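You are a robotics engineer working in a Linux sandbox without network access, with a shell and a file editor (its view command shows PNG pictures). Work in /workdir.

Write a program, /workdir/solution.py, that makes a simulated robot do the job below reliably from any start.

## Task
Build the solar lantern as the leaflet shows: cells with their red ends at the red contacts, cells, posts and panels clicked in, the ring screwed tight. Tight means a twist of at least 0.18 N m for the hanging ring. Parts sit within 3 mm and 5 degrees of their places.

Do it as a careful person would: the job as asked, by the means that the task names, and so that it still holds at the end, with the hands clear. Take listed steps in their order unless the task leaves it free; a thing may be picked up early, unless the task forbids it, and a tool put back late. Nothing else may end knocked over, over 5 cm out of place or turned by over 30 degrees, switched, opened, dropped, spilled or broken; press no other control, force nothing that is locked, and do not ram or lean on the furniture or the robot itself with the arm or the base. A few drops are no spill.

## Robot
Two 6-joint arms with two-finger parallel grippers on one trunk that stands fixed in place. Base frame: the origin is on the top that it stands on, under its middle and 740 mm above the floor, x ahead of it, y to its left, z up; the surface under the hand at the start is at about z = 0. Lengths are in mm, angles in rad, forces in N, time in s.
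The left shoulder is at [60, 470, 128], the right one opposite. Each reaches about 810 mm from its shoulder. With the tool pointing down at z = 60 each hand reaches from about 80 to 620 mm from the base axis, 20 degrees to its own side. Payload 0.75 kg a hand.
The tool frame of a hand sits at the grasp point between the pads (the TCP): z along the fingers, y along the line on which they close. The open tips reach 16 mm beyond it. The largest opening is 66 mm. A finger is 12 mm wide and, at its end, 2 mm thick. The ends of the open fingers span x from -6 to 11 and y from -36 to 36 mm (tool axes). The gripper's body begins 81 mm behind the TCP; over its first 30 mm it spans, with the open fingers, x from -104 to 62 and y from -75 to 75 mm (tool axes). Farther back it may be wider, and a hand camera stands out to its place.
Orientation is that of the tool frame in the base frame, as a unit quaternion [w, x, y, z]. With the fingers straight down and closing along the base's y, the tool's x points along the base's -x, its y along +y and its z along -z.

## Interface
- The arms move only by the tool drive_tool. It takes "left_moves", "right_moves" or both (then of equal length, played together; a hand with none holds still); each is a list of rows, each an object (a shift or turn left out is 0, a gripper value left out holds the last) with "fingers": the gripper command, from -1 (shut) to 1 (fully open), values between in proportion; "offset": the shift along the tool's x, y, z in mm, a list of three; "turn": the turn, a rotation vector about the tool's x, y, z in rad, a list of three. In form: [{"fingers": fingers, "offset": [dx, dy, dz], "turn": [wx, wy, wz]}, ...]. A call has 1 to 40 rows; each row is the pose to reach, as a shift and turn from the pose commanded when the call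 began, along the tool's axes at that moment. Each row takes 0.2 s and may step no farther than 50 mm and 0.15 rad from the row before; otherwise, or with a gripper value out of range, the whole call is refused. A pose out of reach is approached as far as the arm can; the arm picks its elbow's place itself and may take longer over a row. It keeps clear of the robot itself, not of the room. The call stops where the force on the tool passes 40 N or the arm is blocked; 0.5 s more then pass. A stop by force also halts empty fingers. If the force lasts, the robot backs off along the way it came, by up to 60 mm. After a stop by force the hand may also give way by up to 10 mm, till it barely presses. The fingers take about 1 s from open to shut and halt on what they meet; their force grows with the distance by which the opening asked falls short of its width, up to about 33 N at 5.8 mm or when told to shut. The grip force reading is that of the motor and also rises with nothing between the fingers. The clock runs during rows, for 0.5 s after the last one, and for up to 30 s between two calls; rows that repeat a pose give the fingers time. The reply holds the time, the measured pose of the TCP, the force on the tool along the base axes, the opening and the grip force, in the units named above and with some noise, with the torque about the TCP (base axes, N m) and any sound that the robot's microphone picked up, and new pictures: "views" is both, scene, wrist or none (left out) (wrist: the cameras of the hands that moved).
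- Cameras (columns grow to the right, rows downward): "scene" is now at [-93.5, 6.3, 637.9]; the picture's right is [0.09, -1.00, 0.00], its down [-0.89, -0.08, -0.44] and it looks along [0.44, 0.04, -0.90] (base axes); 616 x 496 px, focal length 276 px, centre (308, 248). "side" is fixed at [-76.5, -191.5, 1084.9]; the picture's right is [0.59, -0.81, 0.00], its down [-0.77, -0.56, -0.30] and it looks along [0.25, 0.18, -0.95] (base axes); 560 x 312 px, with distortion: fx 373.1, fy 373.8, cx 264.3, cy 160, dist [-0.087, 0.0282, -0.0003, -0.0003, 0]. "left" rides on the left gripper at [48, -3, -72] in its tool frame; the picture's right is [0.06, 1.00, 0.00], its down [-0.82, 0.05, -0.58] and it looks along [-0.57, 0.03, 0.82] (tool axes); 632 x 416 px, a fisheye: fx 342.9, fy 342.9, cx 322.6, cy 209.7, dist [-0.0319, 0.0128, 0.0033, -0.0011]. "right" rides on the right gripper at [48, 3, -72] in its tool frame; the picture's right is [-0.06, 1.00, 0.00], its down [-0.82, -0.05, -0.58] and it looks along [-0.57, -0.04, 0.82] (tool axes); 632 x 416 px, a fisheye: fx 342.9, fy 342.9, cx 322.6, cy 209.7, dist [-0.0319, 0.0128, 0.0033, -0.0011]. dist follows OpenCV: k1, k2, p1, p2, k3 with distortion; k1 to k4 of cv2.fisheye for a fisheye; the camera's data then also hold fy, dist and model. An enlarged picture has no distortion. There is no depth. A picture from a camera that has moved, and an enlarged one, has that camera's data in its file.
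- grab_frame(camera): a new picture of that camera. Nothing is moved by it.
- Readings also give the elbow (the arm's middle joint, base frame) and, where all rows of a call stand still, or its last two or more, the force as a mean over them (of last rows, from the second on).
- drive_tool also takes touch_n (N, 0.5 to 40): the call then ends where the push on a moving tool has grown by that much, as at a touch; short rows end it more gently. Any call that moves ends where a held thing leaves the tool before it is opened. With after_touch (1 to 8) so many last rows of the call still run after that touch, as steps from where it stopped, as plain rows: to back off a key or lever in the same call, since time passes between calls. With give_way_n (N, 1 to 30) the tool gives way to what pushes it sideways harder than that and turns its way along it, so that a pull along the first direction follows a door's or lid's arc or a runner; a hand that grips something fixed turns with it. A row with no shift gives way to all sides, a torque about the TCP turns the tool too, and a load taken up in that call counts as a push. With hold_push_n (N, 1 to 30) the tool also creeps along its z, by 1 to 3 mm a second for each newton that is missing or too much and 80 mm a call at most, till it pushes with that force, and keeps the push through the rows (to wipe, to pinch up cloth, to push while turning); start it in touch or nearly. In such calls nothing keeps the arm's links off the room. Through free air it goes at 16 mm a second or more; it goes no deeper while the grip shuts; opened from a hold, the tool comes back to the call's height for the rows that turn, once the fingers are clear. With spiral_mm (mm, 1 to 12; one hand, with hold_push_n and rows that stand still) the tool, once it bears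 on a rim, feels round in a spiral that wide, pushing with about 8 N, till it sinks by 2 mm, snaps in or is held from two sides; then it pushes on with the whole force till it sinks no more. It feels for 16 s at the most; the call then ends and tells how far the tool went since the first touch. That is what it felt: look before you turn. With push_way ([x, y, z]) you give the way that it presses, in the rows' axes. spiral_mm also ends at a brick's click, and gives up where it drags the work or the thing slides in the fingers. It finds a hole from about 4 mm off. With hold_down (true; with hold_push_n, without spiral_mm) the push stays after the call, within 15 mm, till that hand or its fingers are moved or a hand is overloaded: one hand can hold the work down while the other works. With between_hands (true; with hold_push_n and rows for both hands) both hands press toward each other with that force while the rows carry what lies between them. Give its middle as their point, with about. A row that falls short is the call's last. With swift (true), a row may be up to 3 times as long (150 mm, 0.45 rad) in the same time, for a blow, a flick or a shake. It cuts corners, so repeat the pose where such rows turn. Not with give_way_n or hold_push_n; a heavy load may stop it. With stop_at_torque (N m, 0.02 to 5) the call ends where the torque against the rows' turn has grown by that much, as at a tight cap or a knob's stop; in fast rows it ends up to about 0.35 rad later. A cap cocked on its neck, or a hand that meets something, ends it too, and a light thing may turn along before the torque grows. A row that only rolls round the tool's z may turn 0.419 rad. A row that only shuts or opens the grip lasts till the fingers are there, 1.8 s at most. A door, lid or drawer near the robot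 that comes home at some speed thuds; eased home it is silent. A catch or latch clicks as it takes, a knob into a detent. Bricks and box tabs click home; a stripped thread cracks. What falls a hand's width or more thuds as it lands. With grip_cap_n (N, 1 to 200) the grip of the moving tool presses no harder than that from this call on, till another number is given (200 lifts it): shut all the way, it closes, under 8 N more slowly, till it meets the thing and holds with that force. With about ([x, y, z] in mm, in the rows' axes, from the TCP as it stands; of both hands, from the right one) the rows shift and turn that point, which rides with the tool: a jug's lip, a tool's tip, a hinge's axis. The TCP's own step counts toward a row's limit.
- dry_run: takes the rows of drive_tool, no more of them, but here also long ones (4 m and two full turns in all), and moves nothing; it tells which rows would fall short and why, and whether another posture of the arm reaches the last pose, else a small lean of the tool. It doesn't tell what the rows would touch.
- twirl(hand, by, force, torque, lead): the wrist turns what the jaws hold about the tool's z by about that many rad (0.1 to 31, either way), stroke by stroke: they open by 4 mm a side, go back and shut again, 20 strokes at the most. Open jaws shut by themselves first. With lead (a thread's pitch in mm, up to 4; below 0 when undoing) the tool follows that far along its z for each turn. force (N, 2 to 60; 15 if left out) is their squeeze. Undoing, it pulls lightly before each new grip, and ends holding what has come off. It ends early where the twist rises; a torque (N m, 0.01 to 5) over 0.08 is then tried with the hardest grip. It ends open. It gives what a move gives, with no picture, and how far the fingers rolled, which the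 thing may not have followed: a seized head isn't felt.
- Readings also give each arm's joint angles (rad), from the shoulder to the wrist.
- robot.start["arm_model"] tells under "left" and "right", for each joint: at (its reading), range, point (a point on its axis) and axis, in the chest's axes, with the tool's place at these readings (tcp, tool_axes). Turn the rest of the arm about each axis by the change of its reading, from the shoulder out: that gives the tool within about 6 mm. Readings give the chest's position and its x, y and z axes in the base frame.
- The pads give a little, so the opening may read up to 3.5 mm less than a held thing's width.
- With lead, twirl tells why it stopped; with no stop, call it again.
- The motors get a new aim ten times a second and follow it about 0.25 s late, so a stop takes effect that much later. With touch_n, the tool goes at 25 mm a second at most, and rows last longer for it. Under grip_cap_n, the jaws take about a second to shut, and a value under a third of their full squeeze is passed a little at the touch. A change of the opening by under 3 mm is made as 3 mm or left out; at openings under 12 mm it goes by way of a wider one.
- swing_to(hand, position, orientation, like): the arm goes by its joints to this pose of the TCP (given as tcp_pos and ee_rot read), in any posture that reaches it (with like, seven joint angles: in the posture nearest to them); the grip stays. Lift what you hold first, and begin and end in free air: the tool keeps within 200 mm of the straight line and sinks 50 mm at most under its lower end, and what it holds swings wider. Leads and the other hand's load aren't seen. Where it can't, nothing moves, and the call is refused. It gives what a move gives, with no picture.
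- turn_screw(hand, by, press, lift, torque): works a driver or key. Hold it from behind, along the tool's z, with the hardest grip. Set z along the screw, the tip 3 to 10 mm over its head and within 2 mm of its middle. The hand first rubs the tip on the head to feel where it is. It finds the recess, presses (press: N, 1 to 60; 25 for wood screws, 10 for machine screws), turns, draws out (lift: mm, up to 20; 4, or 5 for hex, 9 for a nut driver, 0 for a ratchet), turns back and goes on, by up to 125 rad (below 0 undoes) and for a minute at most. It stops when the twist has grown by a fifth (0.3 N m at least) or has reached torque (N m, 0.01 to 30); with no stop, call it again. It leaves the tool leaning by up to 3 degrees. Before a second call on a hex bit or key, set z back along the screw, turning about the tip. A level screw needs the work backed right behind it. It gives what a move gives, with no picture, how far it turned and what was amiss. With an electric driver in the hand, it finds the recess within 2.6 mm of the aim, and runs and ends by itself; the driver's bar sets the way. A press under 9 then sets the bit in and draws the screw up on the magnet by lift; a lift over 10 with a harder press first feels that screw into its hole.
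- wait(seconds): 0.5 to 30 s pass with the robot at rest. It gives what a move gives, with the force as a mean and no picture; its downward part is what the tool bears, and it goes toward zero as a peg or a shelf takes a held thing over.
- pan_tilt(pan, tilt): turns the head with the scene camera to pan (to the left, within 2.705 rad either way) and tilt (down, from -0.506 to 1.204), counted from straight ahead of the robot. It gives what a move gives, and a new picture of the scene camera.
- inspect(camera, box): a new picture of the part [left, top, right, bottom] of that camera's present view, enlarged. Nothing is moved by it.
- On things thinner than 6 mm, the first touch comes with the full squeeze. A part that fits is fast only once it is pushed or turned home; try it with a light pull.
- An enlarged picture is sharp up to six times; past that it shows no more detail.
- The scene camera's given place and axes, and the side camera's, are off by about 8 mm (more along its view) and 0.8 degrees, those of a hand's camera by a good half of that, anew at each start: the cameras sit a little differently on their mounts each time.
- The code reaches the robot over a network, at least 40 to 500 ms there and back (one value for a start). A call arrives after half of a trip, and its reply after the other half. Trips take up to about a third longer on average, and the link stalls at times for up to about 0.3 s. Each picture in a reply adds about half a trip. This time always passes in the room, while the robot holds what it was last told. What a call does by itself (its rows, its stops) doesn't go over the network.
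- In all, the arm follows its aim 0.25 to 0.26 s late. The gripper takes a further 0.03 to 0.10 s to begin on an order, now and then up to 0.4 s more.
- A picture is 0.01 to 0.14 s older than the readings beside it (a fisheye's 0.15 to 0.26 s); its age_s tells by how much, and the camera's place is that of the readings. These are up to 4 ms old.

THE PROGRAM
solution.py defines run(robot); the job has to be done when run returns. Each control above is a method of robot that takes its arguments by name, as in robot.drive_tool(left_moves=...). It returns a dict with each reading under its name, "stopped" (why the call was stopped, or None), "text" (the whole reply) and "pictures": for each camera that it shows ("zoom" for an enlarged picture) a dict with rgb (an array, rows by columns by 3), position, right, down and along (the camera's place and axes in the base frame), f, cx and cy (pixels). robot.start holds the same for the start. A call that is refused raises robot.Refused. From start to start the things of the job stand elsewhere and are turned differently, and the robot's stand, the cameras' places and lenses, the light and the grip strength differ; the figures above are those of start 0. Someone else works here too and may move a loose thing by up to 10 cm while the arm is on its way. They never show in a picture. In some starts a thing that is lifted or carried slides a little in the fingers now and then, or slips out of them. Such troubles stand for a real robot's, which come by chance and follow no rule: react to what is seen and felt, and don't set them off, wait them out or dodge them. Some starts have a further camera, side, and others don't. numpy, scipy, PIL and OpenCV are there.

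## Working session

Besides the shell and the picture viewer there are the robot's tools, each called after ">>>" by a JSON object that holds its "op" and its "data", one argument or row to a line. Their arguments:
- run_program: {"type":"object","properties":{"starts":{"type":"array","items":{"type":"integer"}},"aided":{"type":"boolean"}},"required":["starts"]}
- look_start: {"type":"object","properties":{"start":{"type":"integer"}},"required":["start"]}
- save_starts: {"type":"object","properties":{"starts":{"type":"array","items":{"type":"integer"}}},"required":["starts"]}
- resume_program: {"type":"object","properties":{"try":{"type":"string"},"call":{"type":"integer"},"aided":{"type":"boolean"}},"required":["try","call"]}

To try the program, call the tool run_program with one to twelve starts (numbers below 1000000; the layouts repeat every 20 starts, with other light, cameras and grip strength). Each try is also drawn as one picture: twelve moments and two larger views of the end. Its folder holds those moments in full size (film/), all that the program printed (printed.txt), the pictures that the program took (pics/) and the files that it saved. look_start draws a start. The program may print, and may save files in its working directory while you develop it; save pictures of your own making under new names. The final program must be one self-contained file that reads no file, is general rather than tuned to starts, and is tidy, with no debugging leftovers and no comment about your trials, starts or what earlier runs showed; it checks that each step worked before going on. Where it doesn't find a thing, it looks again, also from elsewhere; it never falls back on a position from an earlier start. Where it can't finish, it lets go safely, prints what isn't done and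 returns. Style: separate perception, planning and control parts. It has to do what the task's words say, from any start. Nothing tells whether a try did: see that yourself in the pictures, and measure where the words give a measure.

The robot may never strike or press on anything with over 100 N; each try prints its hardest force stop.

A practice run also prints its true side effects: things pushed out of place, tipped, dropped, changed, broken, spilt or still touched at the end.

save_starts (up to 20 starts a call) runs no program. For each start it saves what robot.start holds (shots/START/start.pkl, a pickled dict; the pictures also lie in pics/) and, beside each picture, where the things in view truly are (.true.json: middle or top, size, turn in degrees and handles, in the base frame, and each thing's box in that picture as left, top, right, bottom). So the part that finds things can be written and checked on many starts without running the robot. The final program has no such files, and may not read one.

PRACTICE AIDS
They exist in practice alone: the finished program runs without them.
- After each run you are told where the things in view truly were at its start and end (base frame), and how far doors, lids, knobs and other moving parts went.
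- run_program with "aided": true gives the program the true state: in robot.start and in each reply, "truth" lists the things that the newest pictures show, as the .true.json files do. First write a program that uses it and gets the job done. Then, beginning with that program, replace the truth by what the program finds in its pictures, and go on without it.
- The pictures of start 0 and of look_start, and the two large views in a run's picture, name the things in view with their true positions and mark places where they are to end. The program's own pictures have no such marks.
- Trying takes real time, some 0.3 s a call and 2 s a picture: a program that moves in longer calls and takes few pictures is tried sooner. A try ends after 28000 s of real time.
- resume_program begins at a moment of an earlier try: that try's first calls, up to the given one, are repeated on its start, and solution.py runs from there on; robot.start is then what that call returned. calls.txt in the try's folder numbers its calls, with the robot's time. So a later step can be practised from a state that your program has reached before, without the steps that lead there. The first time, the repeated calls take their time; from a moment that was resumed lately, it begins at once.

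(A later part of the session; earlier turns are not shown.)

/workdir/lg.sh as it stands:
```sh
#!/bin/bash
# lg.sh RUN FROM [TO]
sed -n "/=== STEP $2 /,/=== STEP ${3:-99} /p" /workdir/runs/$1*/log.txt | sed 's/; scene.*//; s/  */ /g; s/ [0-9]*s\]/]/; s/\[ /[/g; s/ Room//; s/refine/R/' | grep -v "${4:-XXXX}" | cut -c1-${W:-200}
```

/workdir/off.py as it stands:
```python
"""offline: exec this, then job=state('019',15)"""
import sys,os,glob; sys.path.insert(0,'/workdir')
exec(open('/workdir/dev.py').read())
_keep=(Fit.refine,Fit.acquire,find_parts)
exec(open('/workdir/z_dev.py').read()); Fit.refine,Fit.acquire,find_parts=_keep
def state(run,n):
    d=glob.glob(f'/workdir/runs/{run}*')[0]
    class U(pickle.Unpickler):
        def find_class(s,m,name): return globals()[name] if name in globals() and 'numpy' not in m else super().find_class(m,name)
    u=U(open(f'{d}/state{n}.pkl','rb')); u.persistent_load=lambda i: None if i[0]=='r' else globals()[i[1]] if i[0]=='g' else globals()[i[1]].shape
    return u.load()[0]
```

```bash
cd /workdir && cat > t_a.py <<'E'
exec(open('/workdir/off.py').read())
np.set_printoptions(precision=0,suppress=True,linewidth=200)
for run,ns in (('031_start28',(0,2,5,9,13)),('031_start39',(0,2,5,9,13)),('031_start34',(0,5,13))):
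    for n in ns:
        b=state(run,n).bench
        print(run,n,*[str((b.arms[h].bias*1e3).round().astype(int).tolist()) for h in b.hands])
E
python3 t_a.py
```

```text
031_start28 0 [[-1, -1, -4, 2, -1, -3], [0, 3, -1, 0, -1, 1]] [[0, -3, -4, -1, 2, -2], [-1, 2, -1, -1, -3, -2]]
031_start28 2 [[-3, 1, -5, 0, 4, -4], [0, 3, -3, -1, 1, 1]] [[0, -3, -4, -1, 2, -2], [-1, 2, -1, -1, -3, -2]]
031_start28 5 [[-3, 1, -4, -1, 4, -2], [1, 3, -3, -1, -1, 1]] [[0, -1, -2, 2, -1, -3], [-1, 0, -1, 0, 3, 4]]
031_start28 9 [[-1, 0, -3, -1, -2, 0], [1, 5, -3, -1, -2, 2]] [[0, -1, -2, 2, -1, -3], [-1, 1, -1, 0, 3, 4]]
031_start28 13 [[-2, -1, -2, -2, -2, -4], [-1, 2, -2, -3, 0, 2]] [[0, -1, -2, 2, -1, -3], [-1, 1, -1, 0, 3, 4]]
031_start39 0 [[-1, -1, -2, 1, 1, -1], [0, 1, -2, 0, -3, 0]] [[-2, 0, -4, 1, 1, -2], [0, 1, -2, 0, -2, -4]]
031_start39 2 [[1, 1, 0, 2, 4, -1], [-2, -1, -3, -1, -3, -2]] [[-2, 0, -4, 1, 1, -2], [0, 1, -2, 0, -2, -4]]
031_start39 5 [[1, 1, 0, 1, 4, -2], [-1, -1, -3, -1, -4, -2]] [[0, 1, -5, 1, 1, -2], [1, 2, -3, -1, 3, 1]]
031_start39 9 [[-2, 0, -4, 2, 3, -4], [-5, 2, -7, 0, -1, -2]] [[0, 1, -4, 1, -1, -2], [2, 2, -3, -1, 3, 2]]
031_start39 13 [[-3, -2, -1, -2, 0, -1], [-2, -2, -1, 0, -2, -1]] [[0, 1, -4, 1, -1, -2], [2, 2, -3, -1, 3, 2]]
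031_start34 0 [[-1, -1, -2, 1, -1, 0], [1, -1, -1, -1, -2, 0]] [[-1, -2, -2, 0, 1, -1], [1, 2, -1, -1, -4, 2]]
031_start34 5 [[1, -1, -3, -2, 3, 0], [0, 2, 3, -1, -1, -1]] [[-1, -2, -2, 2, -3, -1], [2, -1, 2, 1, -2, 2]]
031_start34 13 [[-1, -1, 3, 0, -5, -1], [-2, -3, 3, -2, -7, -2]] [[-1, -2, -1, 2, -3, 0], [1, -1, 2, 1, -2, 2]]
```

```bash
cd /workdir && grep -h "track .* pane\|R .*pane\|refine .*pane" runs/031_start34/log.txt | sed 's/; scene.*//; s/  */ /g; s/ [0-9]*s\]/]/' | cut -c1-210 | head -40; ls runs/031_start34/k | grep -v "cell\|post\|deck\|col\|cone" | tr '\n' ' '
```

```text
[666] track wide pane [207, 208] 0.83/283 0.94/262 | 0.82/285 0.30/84 | 0.34/115 0.79/217 | 0.74/157 0.84/235 => -1.0 3.0 0.3 |-0.1 -0.4 0.2
[674] track wide pane [209, 210] 0.94/220 0.43/101 => -0.7 -0.3 -0.8 |0.3 -0.4 0.7
[678] track wide pane [211, 212] 0.63/160 0.67/158 | 0.64/162 0.68/157 | 0.63/164 0.71/174 | 0.65/166 0.68/158 => 0.6 0.3 -1.1 |0.6 0.6 -1.0
[681] refine [213, 214] deck 0.91/370, post 0.87/189, post 0.86/109, post 0.93/143, post 0.92/144, wide pane 0.62/210 ; base -1.0 0.6 -0.1 |0.4 -0.1 -0.1
[687] refine [215, 216] deck 0.89/387, post 0.90/172, post 0.88/117, post 0.93/144, post 0.91/143, wide pane 0.75/122 ; base -0.1 -0.1 0.1 |0.4 -0.1 0.0
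[691] refine [217, 218] deck 0.89/381, post 0.88/183, post 0.90/109, post 0.93/151, post 0.88/138, wide pane 0.79/127 ; base -0.0 -0.1 -0.1 |0.4 -0.1 -0.0
[700] refine [219, 220] deck 0.90/390, post 0.88/170, post 0.91/106, post 0.93/149, post 0.90/139, wide pane 0.76/123 ; base -0.0 -0.1 0.2 |0.4 -0.1 0.0
[710] refine [221, 222] deck 0.90/375, post 0.91/209, post 0.92/109, post 0.92/149, post 0.88/139, wide pane 0.76/125 ; base 0.1 0.3 -0.1 |0.5 -0.1 -0.0
[721] refine [223, 224] deck 0.90/388, post 0.90/181, post 0.91/110, post 0.93/145, post 0.93/143, wide pane 0.76/123 ; base -0.1 -0.2 -0.0 |0.4 -0.1 0.0
[729] refine [225, 226] deck 0.90/389, post 0.88/178, post 0.91/106, post 0.91/144, post 0.88/138, wide pane 0.76/125 ; base 0.3 0.2 0.2 |0.4 -0.1 -0.1
[739] refine [227, 228] deck 0.91/386, post 0.88/172, post 0.91/110, post 0.92/144, post 0.89/140, wide pane 0.79/129 ; base -0.3 -0.3 0.0 |0.4 -0.1 0.0
[747] track wide pane [230, 231] 0.65/168 0.76/184 | 0.66/169 0.72/174 | 0.63/165 0.77/184 | 0.66/170 0.76/184 => -0.1 -0.0 -0.3 |-0.2 -1.2 0.1
[750] refine [232, 233] deck 0.90/383, post 0.88/201, post 0.86/113, post 0.92/149, post 0.92/146, wide pane 0.66/220 ; base 0.0 0.0 0.3 |0.5 -0.1 0.0
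[756] refine [234, 235] deck 0.89/384, post 0.92/163, post 0.85/116, post 0.92/141, post 0.92/145, wide pane 0.79/128 ; base -0.2 0.0 0.5 |0.4 -0.1 0.0
[762] refine [236, 237] deck 0.90/388, post 0.92/185, post 0.89/113, post 0.88/140, post 0.92/146, wide pane 0.75/121 ; base -0.4 0.1 0.2 |0.4 -0.1 0.0
[774] refine [238, 239] deck 0.90/390, post 0.89/182, post 0.92/112, post 0.92/143, post 0.89/139, wide pane 0.80/129 ; base 0.0 -0.2 0.2 |0.4 -0.1 0.0
[785] refine [240, 241] deck 0.85/387, post 0.27/35, post 0.91/142, post 0.23/98, post 0.89/169, wide pane 0.62/45 ; base 0.3 -0.3 1.6 |0.0 -0.0 -0.0
[813] track wide pane [242, 243] 0.60/200 0.91/246 | 0.93/328 0.64/175 | 0.03/7 0.93/249 | 0.72/273 0.38/101 WIDE => -2.8 8.0 8.6 |1.6 -0.4 0.6
[818] track wide pane [244, 245] 0.89/314 0.90/246 | 0.98/252 0.86/236 | 0.47/112 0.93/251 | 0.98/247 0.74/204 => -1.7 -3.3 -0.3 |-1.8 -0.1 -0.3
[827] track wide pane [246, 247] 0.86/203 0.73/173 | 0.88/190 0.56/130 | 0.88/195 0.76/179 | 0.82/183 0.48/113 => 1.3 0.0 1.9 |0.7 -0.4 -0.1
[831] track wide pane [248, 249] 0.80/167 0.75/156 | 0.82/168 0.66/141 | 0.84/168 0.73/155 | 0.82/166 0.73/155 => 2.3 -0.1 1.5 |0.0 0.7 -0.1
[834] refine [250, 251] deck 0.85/386, post 0.88/98, post 0.91/270, post 0.90/37, post 0.90/169, wide pane 0.68/227 ; base -0.6 0.8 0.2 |0.4 -0.0 0.3
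[839] refine [252, 253] deck 0.85/388, post 0.90/98, post 0.91/252, post 0.92/48, post 0.94/170, wide pane 0.80/116 ; base 0.4 -0.3 0.3 |0.4 -0.0 -0.2
[852] refine [254, 255] deck 0.84/387, post 0.88/95, post 0.91/253, post 0.98/46, post 0.91/162, wide pane 0.71/96 ; base 0.1 0.4 -0.2 |0.5 -0.1 0.0
[861] refine [256, 257] deck 0.85/387, post 0.91/99, post 0.89/217, post 0.98/45, post 0.92/148, wide pane 0.69/90 ; base 0.0 -0.6 -0.3 |0.4 -0.1 0.1
[866] refine [258, 259] deck 0.85/387, post 0.85/93, post 0.88/220, post 0.96/52, post 0.91/156, wide pane 0.68/85 ; base -0.2 0.0 -0.7 |0.4 -0.1 0.0
[875] track wide pane [261, 262] 0.79/175 0.79/143 | 0.83/176 0.74/138 | 0.75/171 0.78/134 | 0.82/175 0.77/147 => -0.3 -0.0 0.5 |-0.0 -2.4 -0.0
[878] refine [263, 264] deck 0.85/388, post 0.90/95, post 0.88/252, post 0.97/60, post 0.89/154, wide pane 0.71/217 ; base 0.2 0.2 -0.1 |0.4 -0.1 0.1
[882] refine [265, 266] deck 0.86/388, post 0.80/95, post 0.89/198, post 0.91/119, post 0.90/152, wide pane 0.78/118 ; base 0.1 -0.5 0.1 |0.3 -0.0 0.0
[887] refine [267, 268] deck 0.86/387, post 0.78/92, post 0.91/206, post 0.94/120, post 0.89/148, wide pane 0.77/122 ; base 0.1 0.0 0.0 |0.4 -0.0 -0.0
[894] refine [269, 270] deck 0.85/382, post 0.75/81, post 0.91/217, post 0.92/125, post 0.89/148, wide pane 0.66/101 ; base 0.1 0.0 -0.5 |0.4 -0.1 0.1
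[904] refine [271, 272] deck 0.85/387, post 0.77/87, post 0.90/212, post 0.89/117, post 0.89/149, wide pane 0.69/104 ; base 0.3 0.0 -0.2 |0.4 -0.1 0.0
[911] refine [273, 274] deck 0.85/385, post 0.70/80, post 0.89/213, post 0.94/127, post 0.89/142, wide pane 0.54/73 ; base 0.3 0.0 -1.1 |0.4 -0.1 0.3
[917] refine [275, 276] deck 0.85/385, post 0.66/73, post 0.88/216, post 0.93/134, post 0.87/140, wide pane 0.55/73 ; base 0.6 -0.1 -0.8 |0.4 -0.1 0.0
[930] refine [277, 278] deck 0.85/388, post 0.71/69, post 0.88/227, post 0.90/139, post 0.86/139, wide pane 0.61/82 ; base -0.3 -0.4 -0.6 |0.3 -0.1 0.0
[941] track wide pane [280, 281] 0.79/176 0.73/125 | 0.83/179 0.65/128 | 0.75/173 0.71/116 | 0.78/175 0.70/124 => -0.2 0.0 -0.5 |-0.0 -3.1 0.0
[944] refine [282, 283] deck 0.84/377, post 0.77/93, post 0.88/227, post 0.92/138, post 0.88/142, wide pane 0.62/224 ; base 0.6 -0.4 -0.3 |0.4 -0.1 0.1
[948] refine [284, 285] deck 0.85/377, post 0.53/42, post 0.92/197, post 0.92/174, post 0.90/167, wide pane 0.66/86 ; base 0.0 0.3 -0.1 |0.4 -0.0 0.1
[953] refine [286, 287] deck 0.84/376, post 0.55/42, post 0.87/190, post 0.91/176, post 0.89/165, wide pane 0.68/77 ; base 0.1 -0.3 -0.1 |0.3 -0.0 -0.1
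[961] refine [288, 289] deck 0.85/378, post 0.64/54, post 0.93/200, post 0.93/172, post 0.89/172, wide pane 0.56/78 ; base -0.1 0.1 -0.4 |0.4 0.0 0.1
0097_track_base.pkl 0135_sight.pkl 0180_sight.pkl 0241_sight.pkl 0288_sight.pkl 0356_sight.pkl 0413_sight.pkl 0500_sight.pkl 0552_sight.pkl 0619_sight.pkl 0666_track_pane.pkl 0674_track_pane.pkl 0678_track_pane.pkl 0681_sight.pkl 0747_track_pane.pkl 0750_sight.pkl 0813_track_pane.pkl 0818_track_pane.pkl 0827_track_pane.pkl 0831_track_pane.pkl 0834_sight.pkl 0875_track_pane.pkl 0878_sight.pkl 0941_track_pane.pkl 0944_sight.pkl 0997_track_pane.pkl 1000_sight.pkl 1033_track_pane.pkl 1041_track_pane.pkl 1045_track_pane.pkl 1048_sight.pkl 1093_track_pane.pkl 1103_track_pane.pkl 1107_track_pane.pkl 1110_sight.pkl 
```

```bash
cd /workdir && cat ov.py | head -30; python3 ov.py 031_start34 207-208 211-214 c3 s0.8
```

```text
import sys,numpy as np,cv2
from PIL import Image
run=sys.argv[1]; ns=[]; cols=3; scale=1
for a in sys.argv[2:]:
    if a.startswith('c'): cols=int(a[1:])
    elif a.startswith('s'): scale=float(a[1:])
    elif '-' in a: x,y=map(int,a.split('-')); ns+=list(range(x,y+1))
    else: ns.append(int(a))
import glob
d=glob.glob(f'/workdir/runs/{run}*')[0] if not run.startswith('/') else run
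ims=[np.array(Image.open(f'{d}/o/{n:04d}.jpg')) for n in ns]
if scale!=1: ims=[cv2.resize(i,None,fx=scale,fy=scale,interpolation=cv2.INTER_AREA) for i in ims]
h=max(i.shape[0] for i in ims);w=max(i.shape[1] for i in ims)
W=np.zeros((h*((len(ims)+cols-1)//cols),w*min(cols,len(ims)),3),np.uint8)
for k,i in enumerate(ims): W[h*(k//cols):h*(k//cols)+i.shape[0],w*(k%cols):w*(k%cols)+i.shape[1]]=i
Image.fromarray(W).save('/workdir/v/a.png')
```

View /workdir/v/a.png

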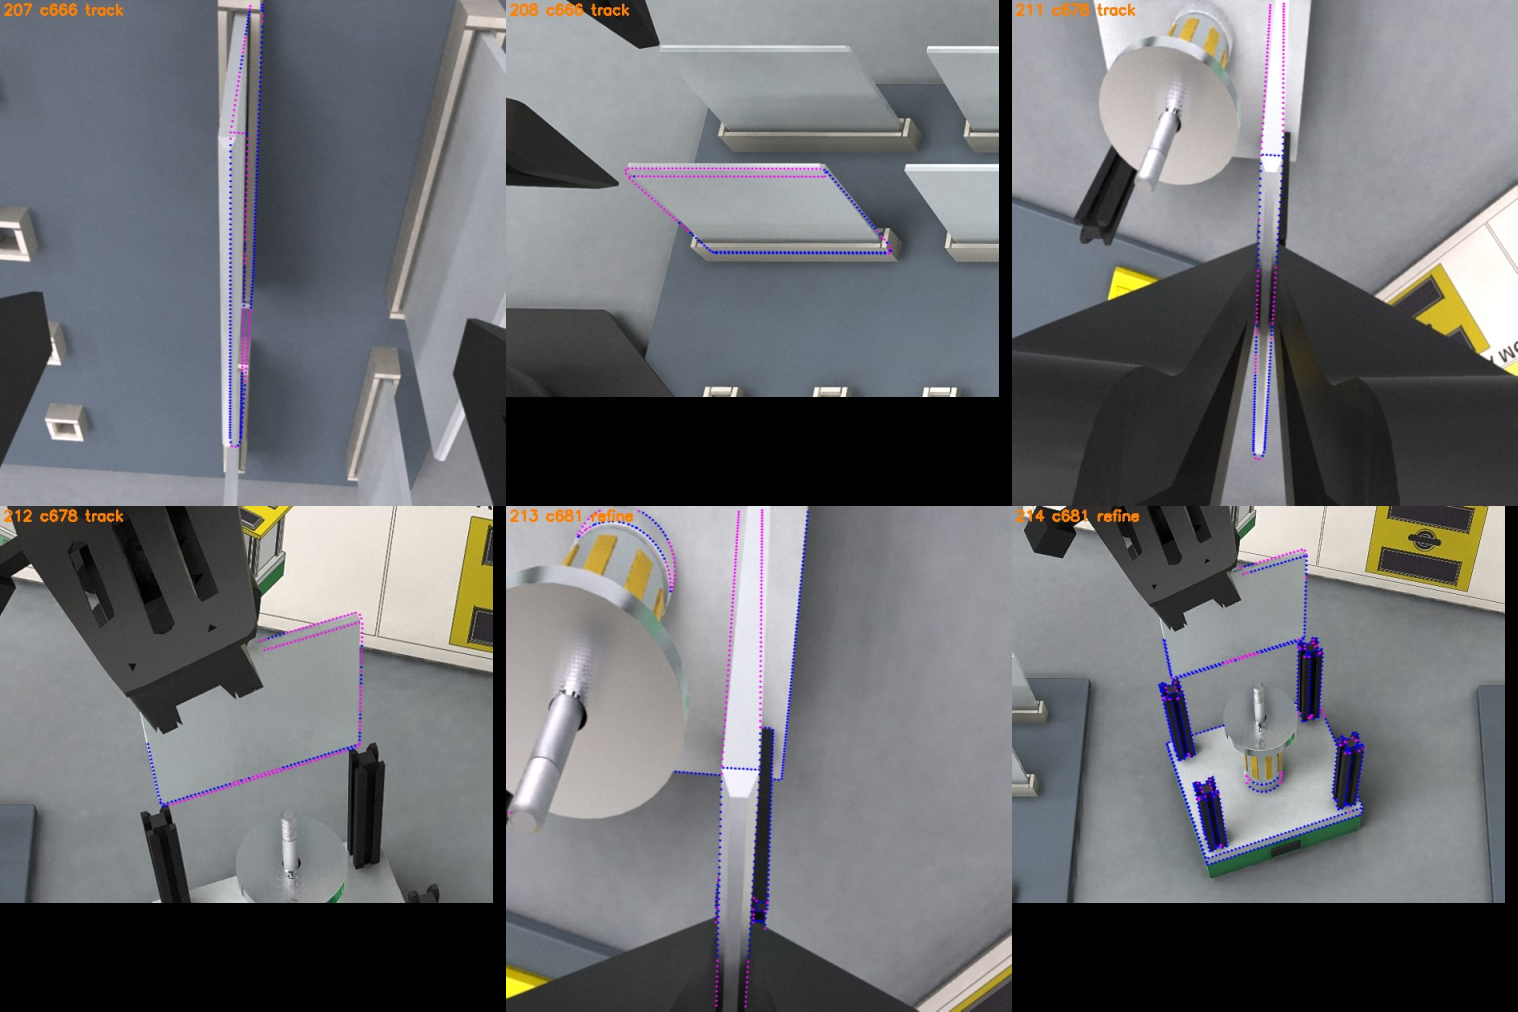

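```bash
cd /workdir && W=170 ./lg.sh 031_start34 9 10 "R \[\|track" | grep "dip\|press\|enter\|trim\|slide" | sed 's/(.*l1[0-9.]*) //; s/ F\[[^]]*\]//; s/ w[0-9.]* / /' | sed -n '6,48p'; grep -h "R .*pane\|refine .*pane" runs/031_start34/log.txt | sed -n '1p;9p' | sed 's/.*; base/base/'
```

```text
[683] < slide miss [2.3 0.53 0.92][-0.05 -0.37 -0.1 ] load(0.7,39.5,127.9 y179.9 l0.4)
[684] < slide miss [-1.55 0.86 -1.23][0.15 0.32 0.3 ] load(-1.6,35.2,125.7 y-179.7 l0.4)
[688] < trim 2.52 point miss [-0.2 -0.19 2.55] load(0.2,36.4,126.5 y-179.7 l0.1)
[697] < trim 1.05 point miss [0.25 0.53 3.33] load(-0.3,37.1,127.3 y-179.8 l0.2)
[702] < trim 0.15 point miss [0.13 0.38 3.3 ] load(-0.2,36.9,127.3 y-179.8 l0.2)
[703] < dip 8.30 load(1.6,35.4,125.1 y-179.8 l0.1)
[704] < press 3 load(1.6,35.4,125.1 y-179.8 l0.1)
[705] < dip -2.94 load(1.3,36.1,128.0 y-179.8 l0.4)
[705] < enter False 
[705] > enter left (0.0,36.0,39.0 y180.0 l0.0)
[706] < slide miss [0.27 -0.43 1.18][-0.49 0.26 0.2 ] load(1.2,36.2,128.3 y-179.8 l0.6)
[707] < slide miss [0.56 -0.73 0.64][-0.23 0.21 0. ] load(1.2,36.5,127.7 y-180.0 l0.3)
[718] < trim 1.59 point miss [-0.12 0.35 3.66] load(-0.3,36.8,127.7 y-179.9 l0.3)
[722] < trim 0.14 point miss [-0.03 0.21 3.71] load(-0.1,36.7,127.7 y-179.9 l0.3)
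[723] < dip 8.71 load(1.7,37.0,124.9 y-179.9 l0.2)
[724] < press 3 load(2.5,37.1,124.7 y-179.9 l0.1)
[725] < dip -3.32 load(2.3,37.4,126.3 y-179.9 l0.3)
[725] < enter False 
[725] > enter left (0.0,36.0,39.0 y180.0 l0.0)
[726] < slide miss [0.33 -0.11 -0.7 ][0.07 0.14 0.07] load(0.2,36.8,126.3 y-179.9 l0.2)
[736] < trim 0.62 point miss [-0.57 0.11 2.67] load(0.2,36.9,126.7 y-179.9 l0.1)
[739] < trim 0.00 point miss [-0.21 -0.04 2.92] load(0.4,37.2,126.9 y-179.9 l0.1)
[740] < dip 7.92 load(1.8,37.7,124.6 y-180.0 l0.2)
[741] < press 3 load(1.7,37.8,124.5 y-179.9 l0.2)
[742] < dip -3.51 load(1.5,37.7,127.9 y-180.0 l0.3)
[742] < enter False 
[742] ! insert the wide pane doesn't enter
[742] ! install the wide pane doesn't enter
[750] > enter left (0.0,36.0,39.0 y-180.0 l0.0)
[751] < slide miss [0.15 -0.48 1.43][-0.4 -0.06 0.04] load(1.2,36.6,128.5 y-180.0 l0.4)
[752] < slide miss [1.04 -0.16 1.17][-0.29 -0.22 0.07] load(1.2,37.9,128.2 y-179.9 l0.4)
[753] < slide miss [-1.64 0.1 -0.29][0.2 0.03 -0.05] load(-0.8,35.3,126.7 y179.9 l0.2)
[759] < trim 1.23 point miss [-0.03 -0.05 1.71] load(-0.1,35.8,125.7 y179.9 l0.3)
[771] < trim 2.15 point miss [-0.09 0.6 3.82] load(-0.8,36.0,127.8 y179.9 l0.4)
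[776] < trim 0.25 point miss [0.16 0.39 4.31] load(-0.5,36.1,128.3 y179.9 l0.4)
[777] < dip 9.31 load(-0.0,35.4,120.7 y179.8 l1.1)
[778] < press 3 load(-1.5,35.1,117.2 y179.8 l1.7)
[778] < enter True 
[779] < slide miss [-0.94 -1.02 0.34][-0.04 0.02 -0.04] load(0.8,35.2,112.4 y180.0 l0.0)
[780] < slide miss [-0.44 -0.68 0.23][-0.07 0.1 -0.05] load(0.6,35.5,89.2 y180.0 l0.1)
[781] < slide miss [0.25 -0.95 2.06][-0.16 -0.24 0.41] load(1.3,36.3,51.1 y-179.6 l0.3)
[782] < slide miss [-0.14 -1.26 4.19][-0.48 -0.21 -0.06] load(1.9,35.5,47.3 y179.9 l0.5)
[788] < slide miss [-0.28 -0.03 1.64][-0.17 -0.18 -0.08] w10.9
base -1.0 0.6 -0.1 |0.4 -0.1 -0.1; scene 0.2 0.2 0.3 |0.0 -0.0 0.0; pinch 0.3 0.0 -0.7 |-0.1 0.3 -0.1
base 0.0 0.0 0.3 |0.5 -0.1 0.0; scene 0.2 0.3 -0.3 |0.0 -0.0 0.0; pinch 0.1 0.0 -0.1 |0.1 0.3 -0.2
```

```bash
cd /workdir && cat dev.py | head -80; cat pic.py; ls runs/031_start34/pics | sed -n '300,304p'
```

```text
import sys; sys.path.insert(0,"/workdir")
import glob,pickle,json,time,sys,os
_src=''.join(open(f).read() for f in sorted(glob.glob('/workdir/src/[a-y]_*.py')))
open('/tmp/_all.py','w').write(_src)
exec(compile(_src,'/tmp/_all.py','exec'))
from PIL import Image
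np.set_printoptions(precision=2,suppress=True,linewidth=200)
def campose(c):
    u,_,v=np.linalg.svd(np.array([c['right'],c['down'],c['along']]).T); return Pose(c['position'],u@v)
def draw(view,bodies,others,k=1,crop=None,label=None):
    im=cv2.resize(np.clip(view.rgb,0,255).astype(np.uint8),None,fx=k,fy=k,interpolation=cv2.INTER_CUBIC)
    for b in bodies:
        o=Outline(view,b,others,4)
        if not len(o): continue
        o.search(3); w=o.match(1.2)[1]
        for p,x in zip((o.pixels+.5)*k-.5,w): cv2.circle(im,(int(p[0]*16),int(p[1]*16)),12,(0,0,255) if x>.5 else (255,0,255),-1,cv2.LINE_AA,4)
    if crop: im=np.ascontiguousarray(im[int(crop[1]*k):int(crop[3]*k),int(crop[0]*k):int(crop[2]*k)])
    if label: cv2.putText(im,label,(4,16),0,.55,(255,128,0),2)
    return im
def sheet(ims,out='/workdir/v/a.png',cols=3,scale=1):
    if scale!=1: ims=[cv2.resize(i,None,fx=scale,fy=scale,interpolation=cv2.INTER_AREA) for i in ims]
    h=max(i.shape[0] for i in ims);w=max(i.shape[1] for i in ims)
    W=np.zeros((h*((len(ims)+cols-1)//cols),w*min(cols,len(ims)),3),np.uint8)
    for k,i in enumerate(ims): W[h*(k//cols):h*(k//cols)+i.shape[0],w*(k%cols):w*(k%cols)+i.shape[1]]=i
    Image.fromarray(W).save(out)
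def dimfit(items,keys,rounds=4,sig=3.0,reach=(6,4,3,3)):
    """items: list of (view, [(body,maker)], others, free dict)"""
    for rd in range(rounds):
        nodes=[];sg=[]
        for v,bs,ot,fr in items:
            for n,s in fr.items():
                if n not in nodes: nodes.append(n); sg.append(s)
        N=6*len(nodes); outs=[]
        makers={b:m for v,bs,ot,fr in items for b,m in bs}
        dV={}
        for b,m in makers.items():
            b.shape=m(); dV[b]=[]
            for k in keys:
                D[k]+=.01; dV[b].append((m().vertices-b.shape.vertices)/.01); D[k]-=.01
            dV[b]=np.array(dV[b])
        for v,bs,ot,fr in items:
            for b,m in bs:
                o=Outline(v,b,ot,3)
                if len(o)==0: continue
                o.search(reach[min(rd,len(reach)-1)]); J=o.jacobian(nodes); Jb=o.jacobian([b])[:,:3] if b not in v.camera.chain() else 0
                dP=dV[b][:,o.ends[:,0]]*(1-o.share)+dV[b][:,o.ends[:,1]]*o.share
                outs.append((o,np.c_[J,np.einsum('knj,nj->nk',dP,Jb)],dP))
        st=np.r_[1/np.concatenate(sg)**2,np.ones(len(keys))/sig**2]; acc=np.zeros(len(st))
        for s in np.geomspace(reach[min(rd,len(reach)-1)]/2,.8,8):
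            H=np.diag(st); g=-st*acc
            for o,J,dP in outs:
                m,w=o.match(s); w=w/(o.noise()**2+s*s); H+=J.T@(J*w[:,None]); g+=J.T@(m*w)
            d=np.linalg.solve(H,g); acc+=d
            for n,t in zip(nodes,d[:N].reshape(-1,6)): n.local=n.local.nudged(t)
            for k,x in zip(keys,d[N:]): D[k]+=x
            for o,J,dP in outs: o.points=o.points+np.einsum('k,knj->nj',d[N:],dP)
        for b,m in makers.items(): b.shape=m()
    sd=np.sqrt(np.diag(np.linalg.inv(H)))[N:]
    print(', '.join(f"{k}={D[k]:.2f}({s:.2f})" for k,s in zip(keys,sd)))
def rect(view,pose,xs,ys,k=6,grid=5):
    X,Y=np.meshgrid(np.arange(xs[0],xs[1],1/k),np.arange(ys[1],ys[0],-1/k))
    uv=view.project(pose(np.c_[X.ravel(),Y.ravel(),0*X.ravel()])).reshape(*X.shape,2).astype(np.float32)
    im=cv2.remap(np.clip(view.rgb,0,255).astype(np.uint8),uv,None,cv2.INTER_CUBIC)
    for x in range(int(np.ceil(xs[0]/grid))*grid,xs[1],grid):
        for y in range(int(np.ceil(ys[0]/grid))*grid,ys[1],grid):
            cv2.circle(im,(int((x-xs[0])*k),int((ys[1]-y)*k)),1,(255,0,0) if x%(2*grid)==0 and y%(2*grid)==0 else (0,0,255),-1)
        if x%(2*grid)==0: cv2.putText(im,str(x),(int((x-xs[0])*k)-8,12),0,.4,(255,0,255),1)
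    for y in range(int(np.ceil(ys[0]/grid/2))*grid*2,ys[1],grid*2): cv2.putText(im,str(y),(0,int((ys[1]-y)*k)+4),0,.4,(255,0,255),1)
    return im
exec(open('/workdir/z_dev.py').read().split('def hush')[0]); _z=open('/workdir/z_dev.py').read(); exec(_z[_z.index('def _persist'):_z.index('def TRUTH')])
def LOG(*a): print(*a)

def ps(p): return f'({p.p[0]:.0f},{p.p[1]:.0f},{p.p[2]:.0f} y{p.yaw:.0f})'
import glob,os,sys
def picfile(run,call):
    d=glob.glob(f'/workdir/runs/{run}*')[0]
    calls=[int(l.split()[0]) for l in open(d+'/calls.txt') if l.split()[-1]=='inspect']
    fs=sorted(glob.glob(d+'/pics/*_zoom.png'),key=lambda f:int(os.path.basename(f).split('_')[0]))
    off=len(calls)-len(fs)
    return fs[calls.index(call)-off]
298_right.png
299_zoom.json
299_zoom.png
308_zoom.json
308_zoom.png
```

```bash
cd /workdir && grep -h "track .* pane" runs/031_start29/log.txt | sed 's/  */ /g; s/ [0-9]*s\]/]/' | cut -c1-190 | sed -n '10,15p'; grep -h "track .* pane" runs/031_start38/log.txt | sed 's/  */ /g; s/ [0-9]*s\]/]/' | cut -c1-190 | head -4
```

```text
[853] track narrow pane [252, 253] 0.96/295 0.97/176 => -1.1 2.4 0.5 |-0.2 -0.6 1.6
[861] track narrow pane [254, 255] 0.77/177 0.74/114 | 0.74/173 0.39/56 | 0.93/207 0.67/110 WIDE => 0.8 -0.5 14.8 |0.9 0.0 -0.2
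[865] track narrow pane [256, 257] 0.57/97 0.88/106 | 0.66/161 0.31/45 | 0.57/117 0.91/108 | 0.57/138 0.33/45 => -0.8 0.1 -0.3 |-1.0 -1.5 0.1
[909] track narrow pane [267, 268] 0.49/87 0.88/115 | 0.72/210 0.81/135 | 0.68/159 0.84/144 | 0.68/134 0.83/116 WIDE => -3.0 0.4 1.2 |1.6 16.1 1.4
[931] track narrow pane [274, 275] 0.67/166 0.50/76 | 0.72/181 0.32/58 | 0.78/80 0.82/103 | 0.64/161 0.46/70 WIDE => 5.7 -0.3 -0.0 |-1.1 20.8 -2.0
[979] track narrow pane [285, 286] 0.90/151 0.85/125 | 0.74/177 0.85/146 | 0.76/177 0.85/146 | 0.82/144 0.79/114 => 0.1 0.4 -0.6 |0.5 -1.0 -0.1
[589] track wide pane [195, 196] 0.39/134 0.75/6 | 0.46/146 0.00/0 | 0.41/107 0.66/4 | 0.50/172 0.55/5 WIDE => 1.8 1.5 -0.0 |1.1 0.1 -1.5
[601] track wide pane [201, 202] 0.40/137 0.66/6 | 0.56/187 0.00/0 | 0.41/104 0.62/5 | 0.50/173 0.75/6 WIDE => -6.4 -9.4 1.0 |-1.3 0.1 0.1
[606] track wide pane [203, 204] 0.45/111 0.40/6 | 0.45/166 0.00/0 | 0.24/86 0.93/13 | 0.48/175 0.42/8 WIDE => 0.8 0.9 0.1 |-0.1 0.0 0.1
[618] track wide pane [209, 210] 0.44/150 0.66/6 | 0.55/176 0.00/0 | 0.41/104 0.66/6 | 0.50/175 0.67/6 WIDE => -0.8 1.5 0.0 |1.3 -0.1 -1.6
```

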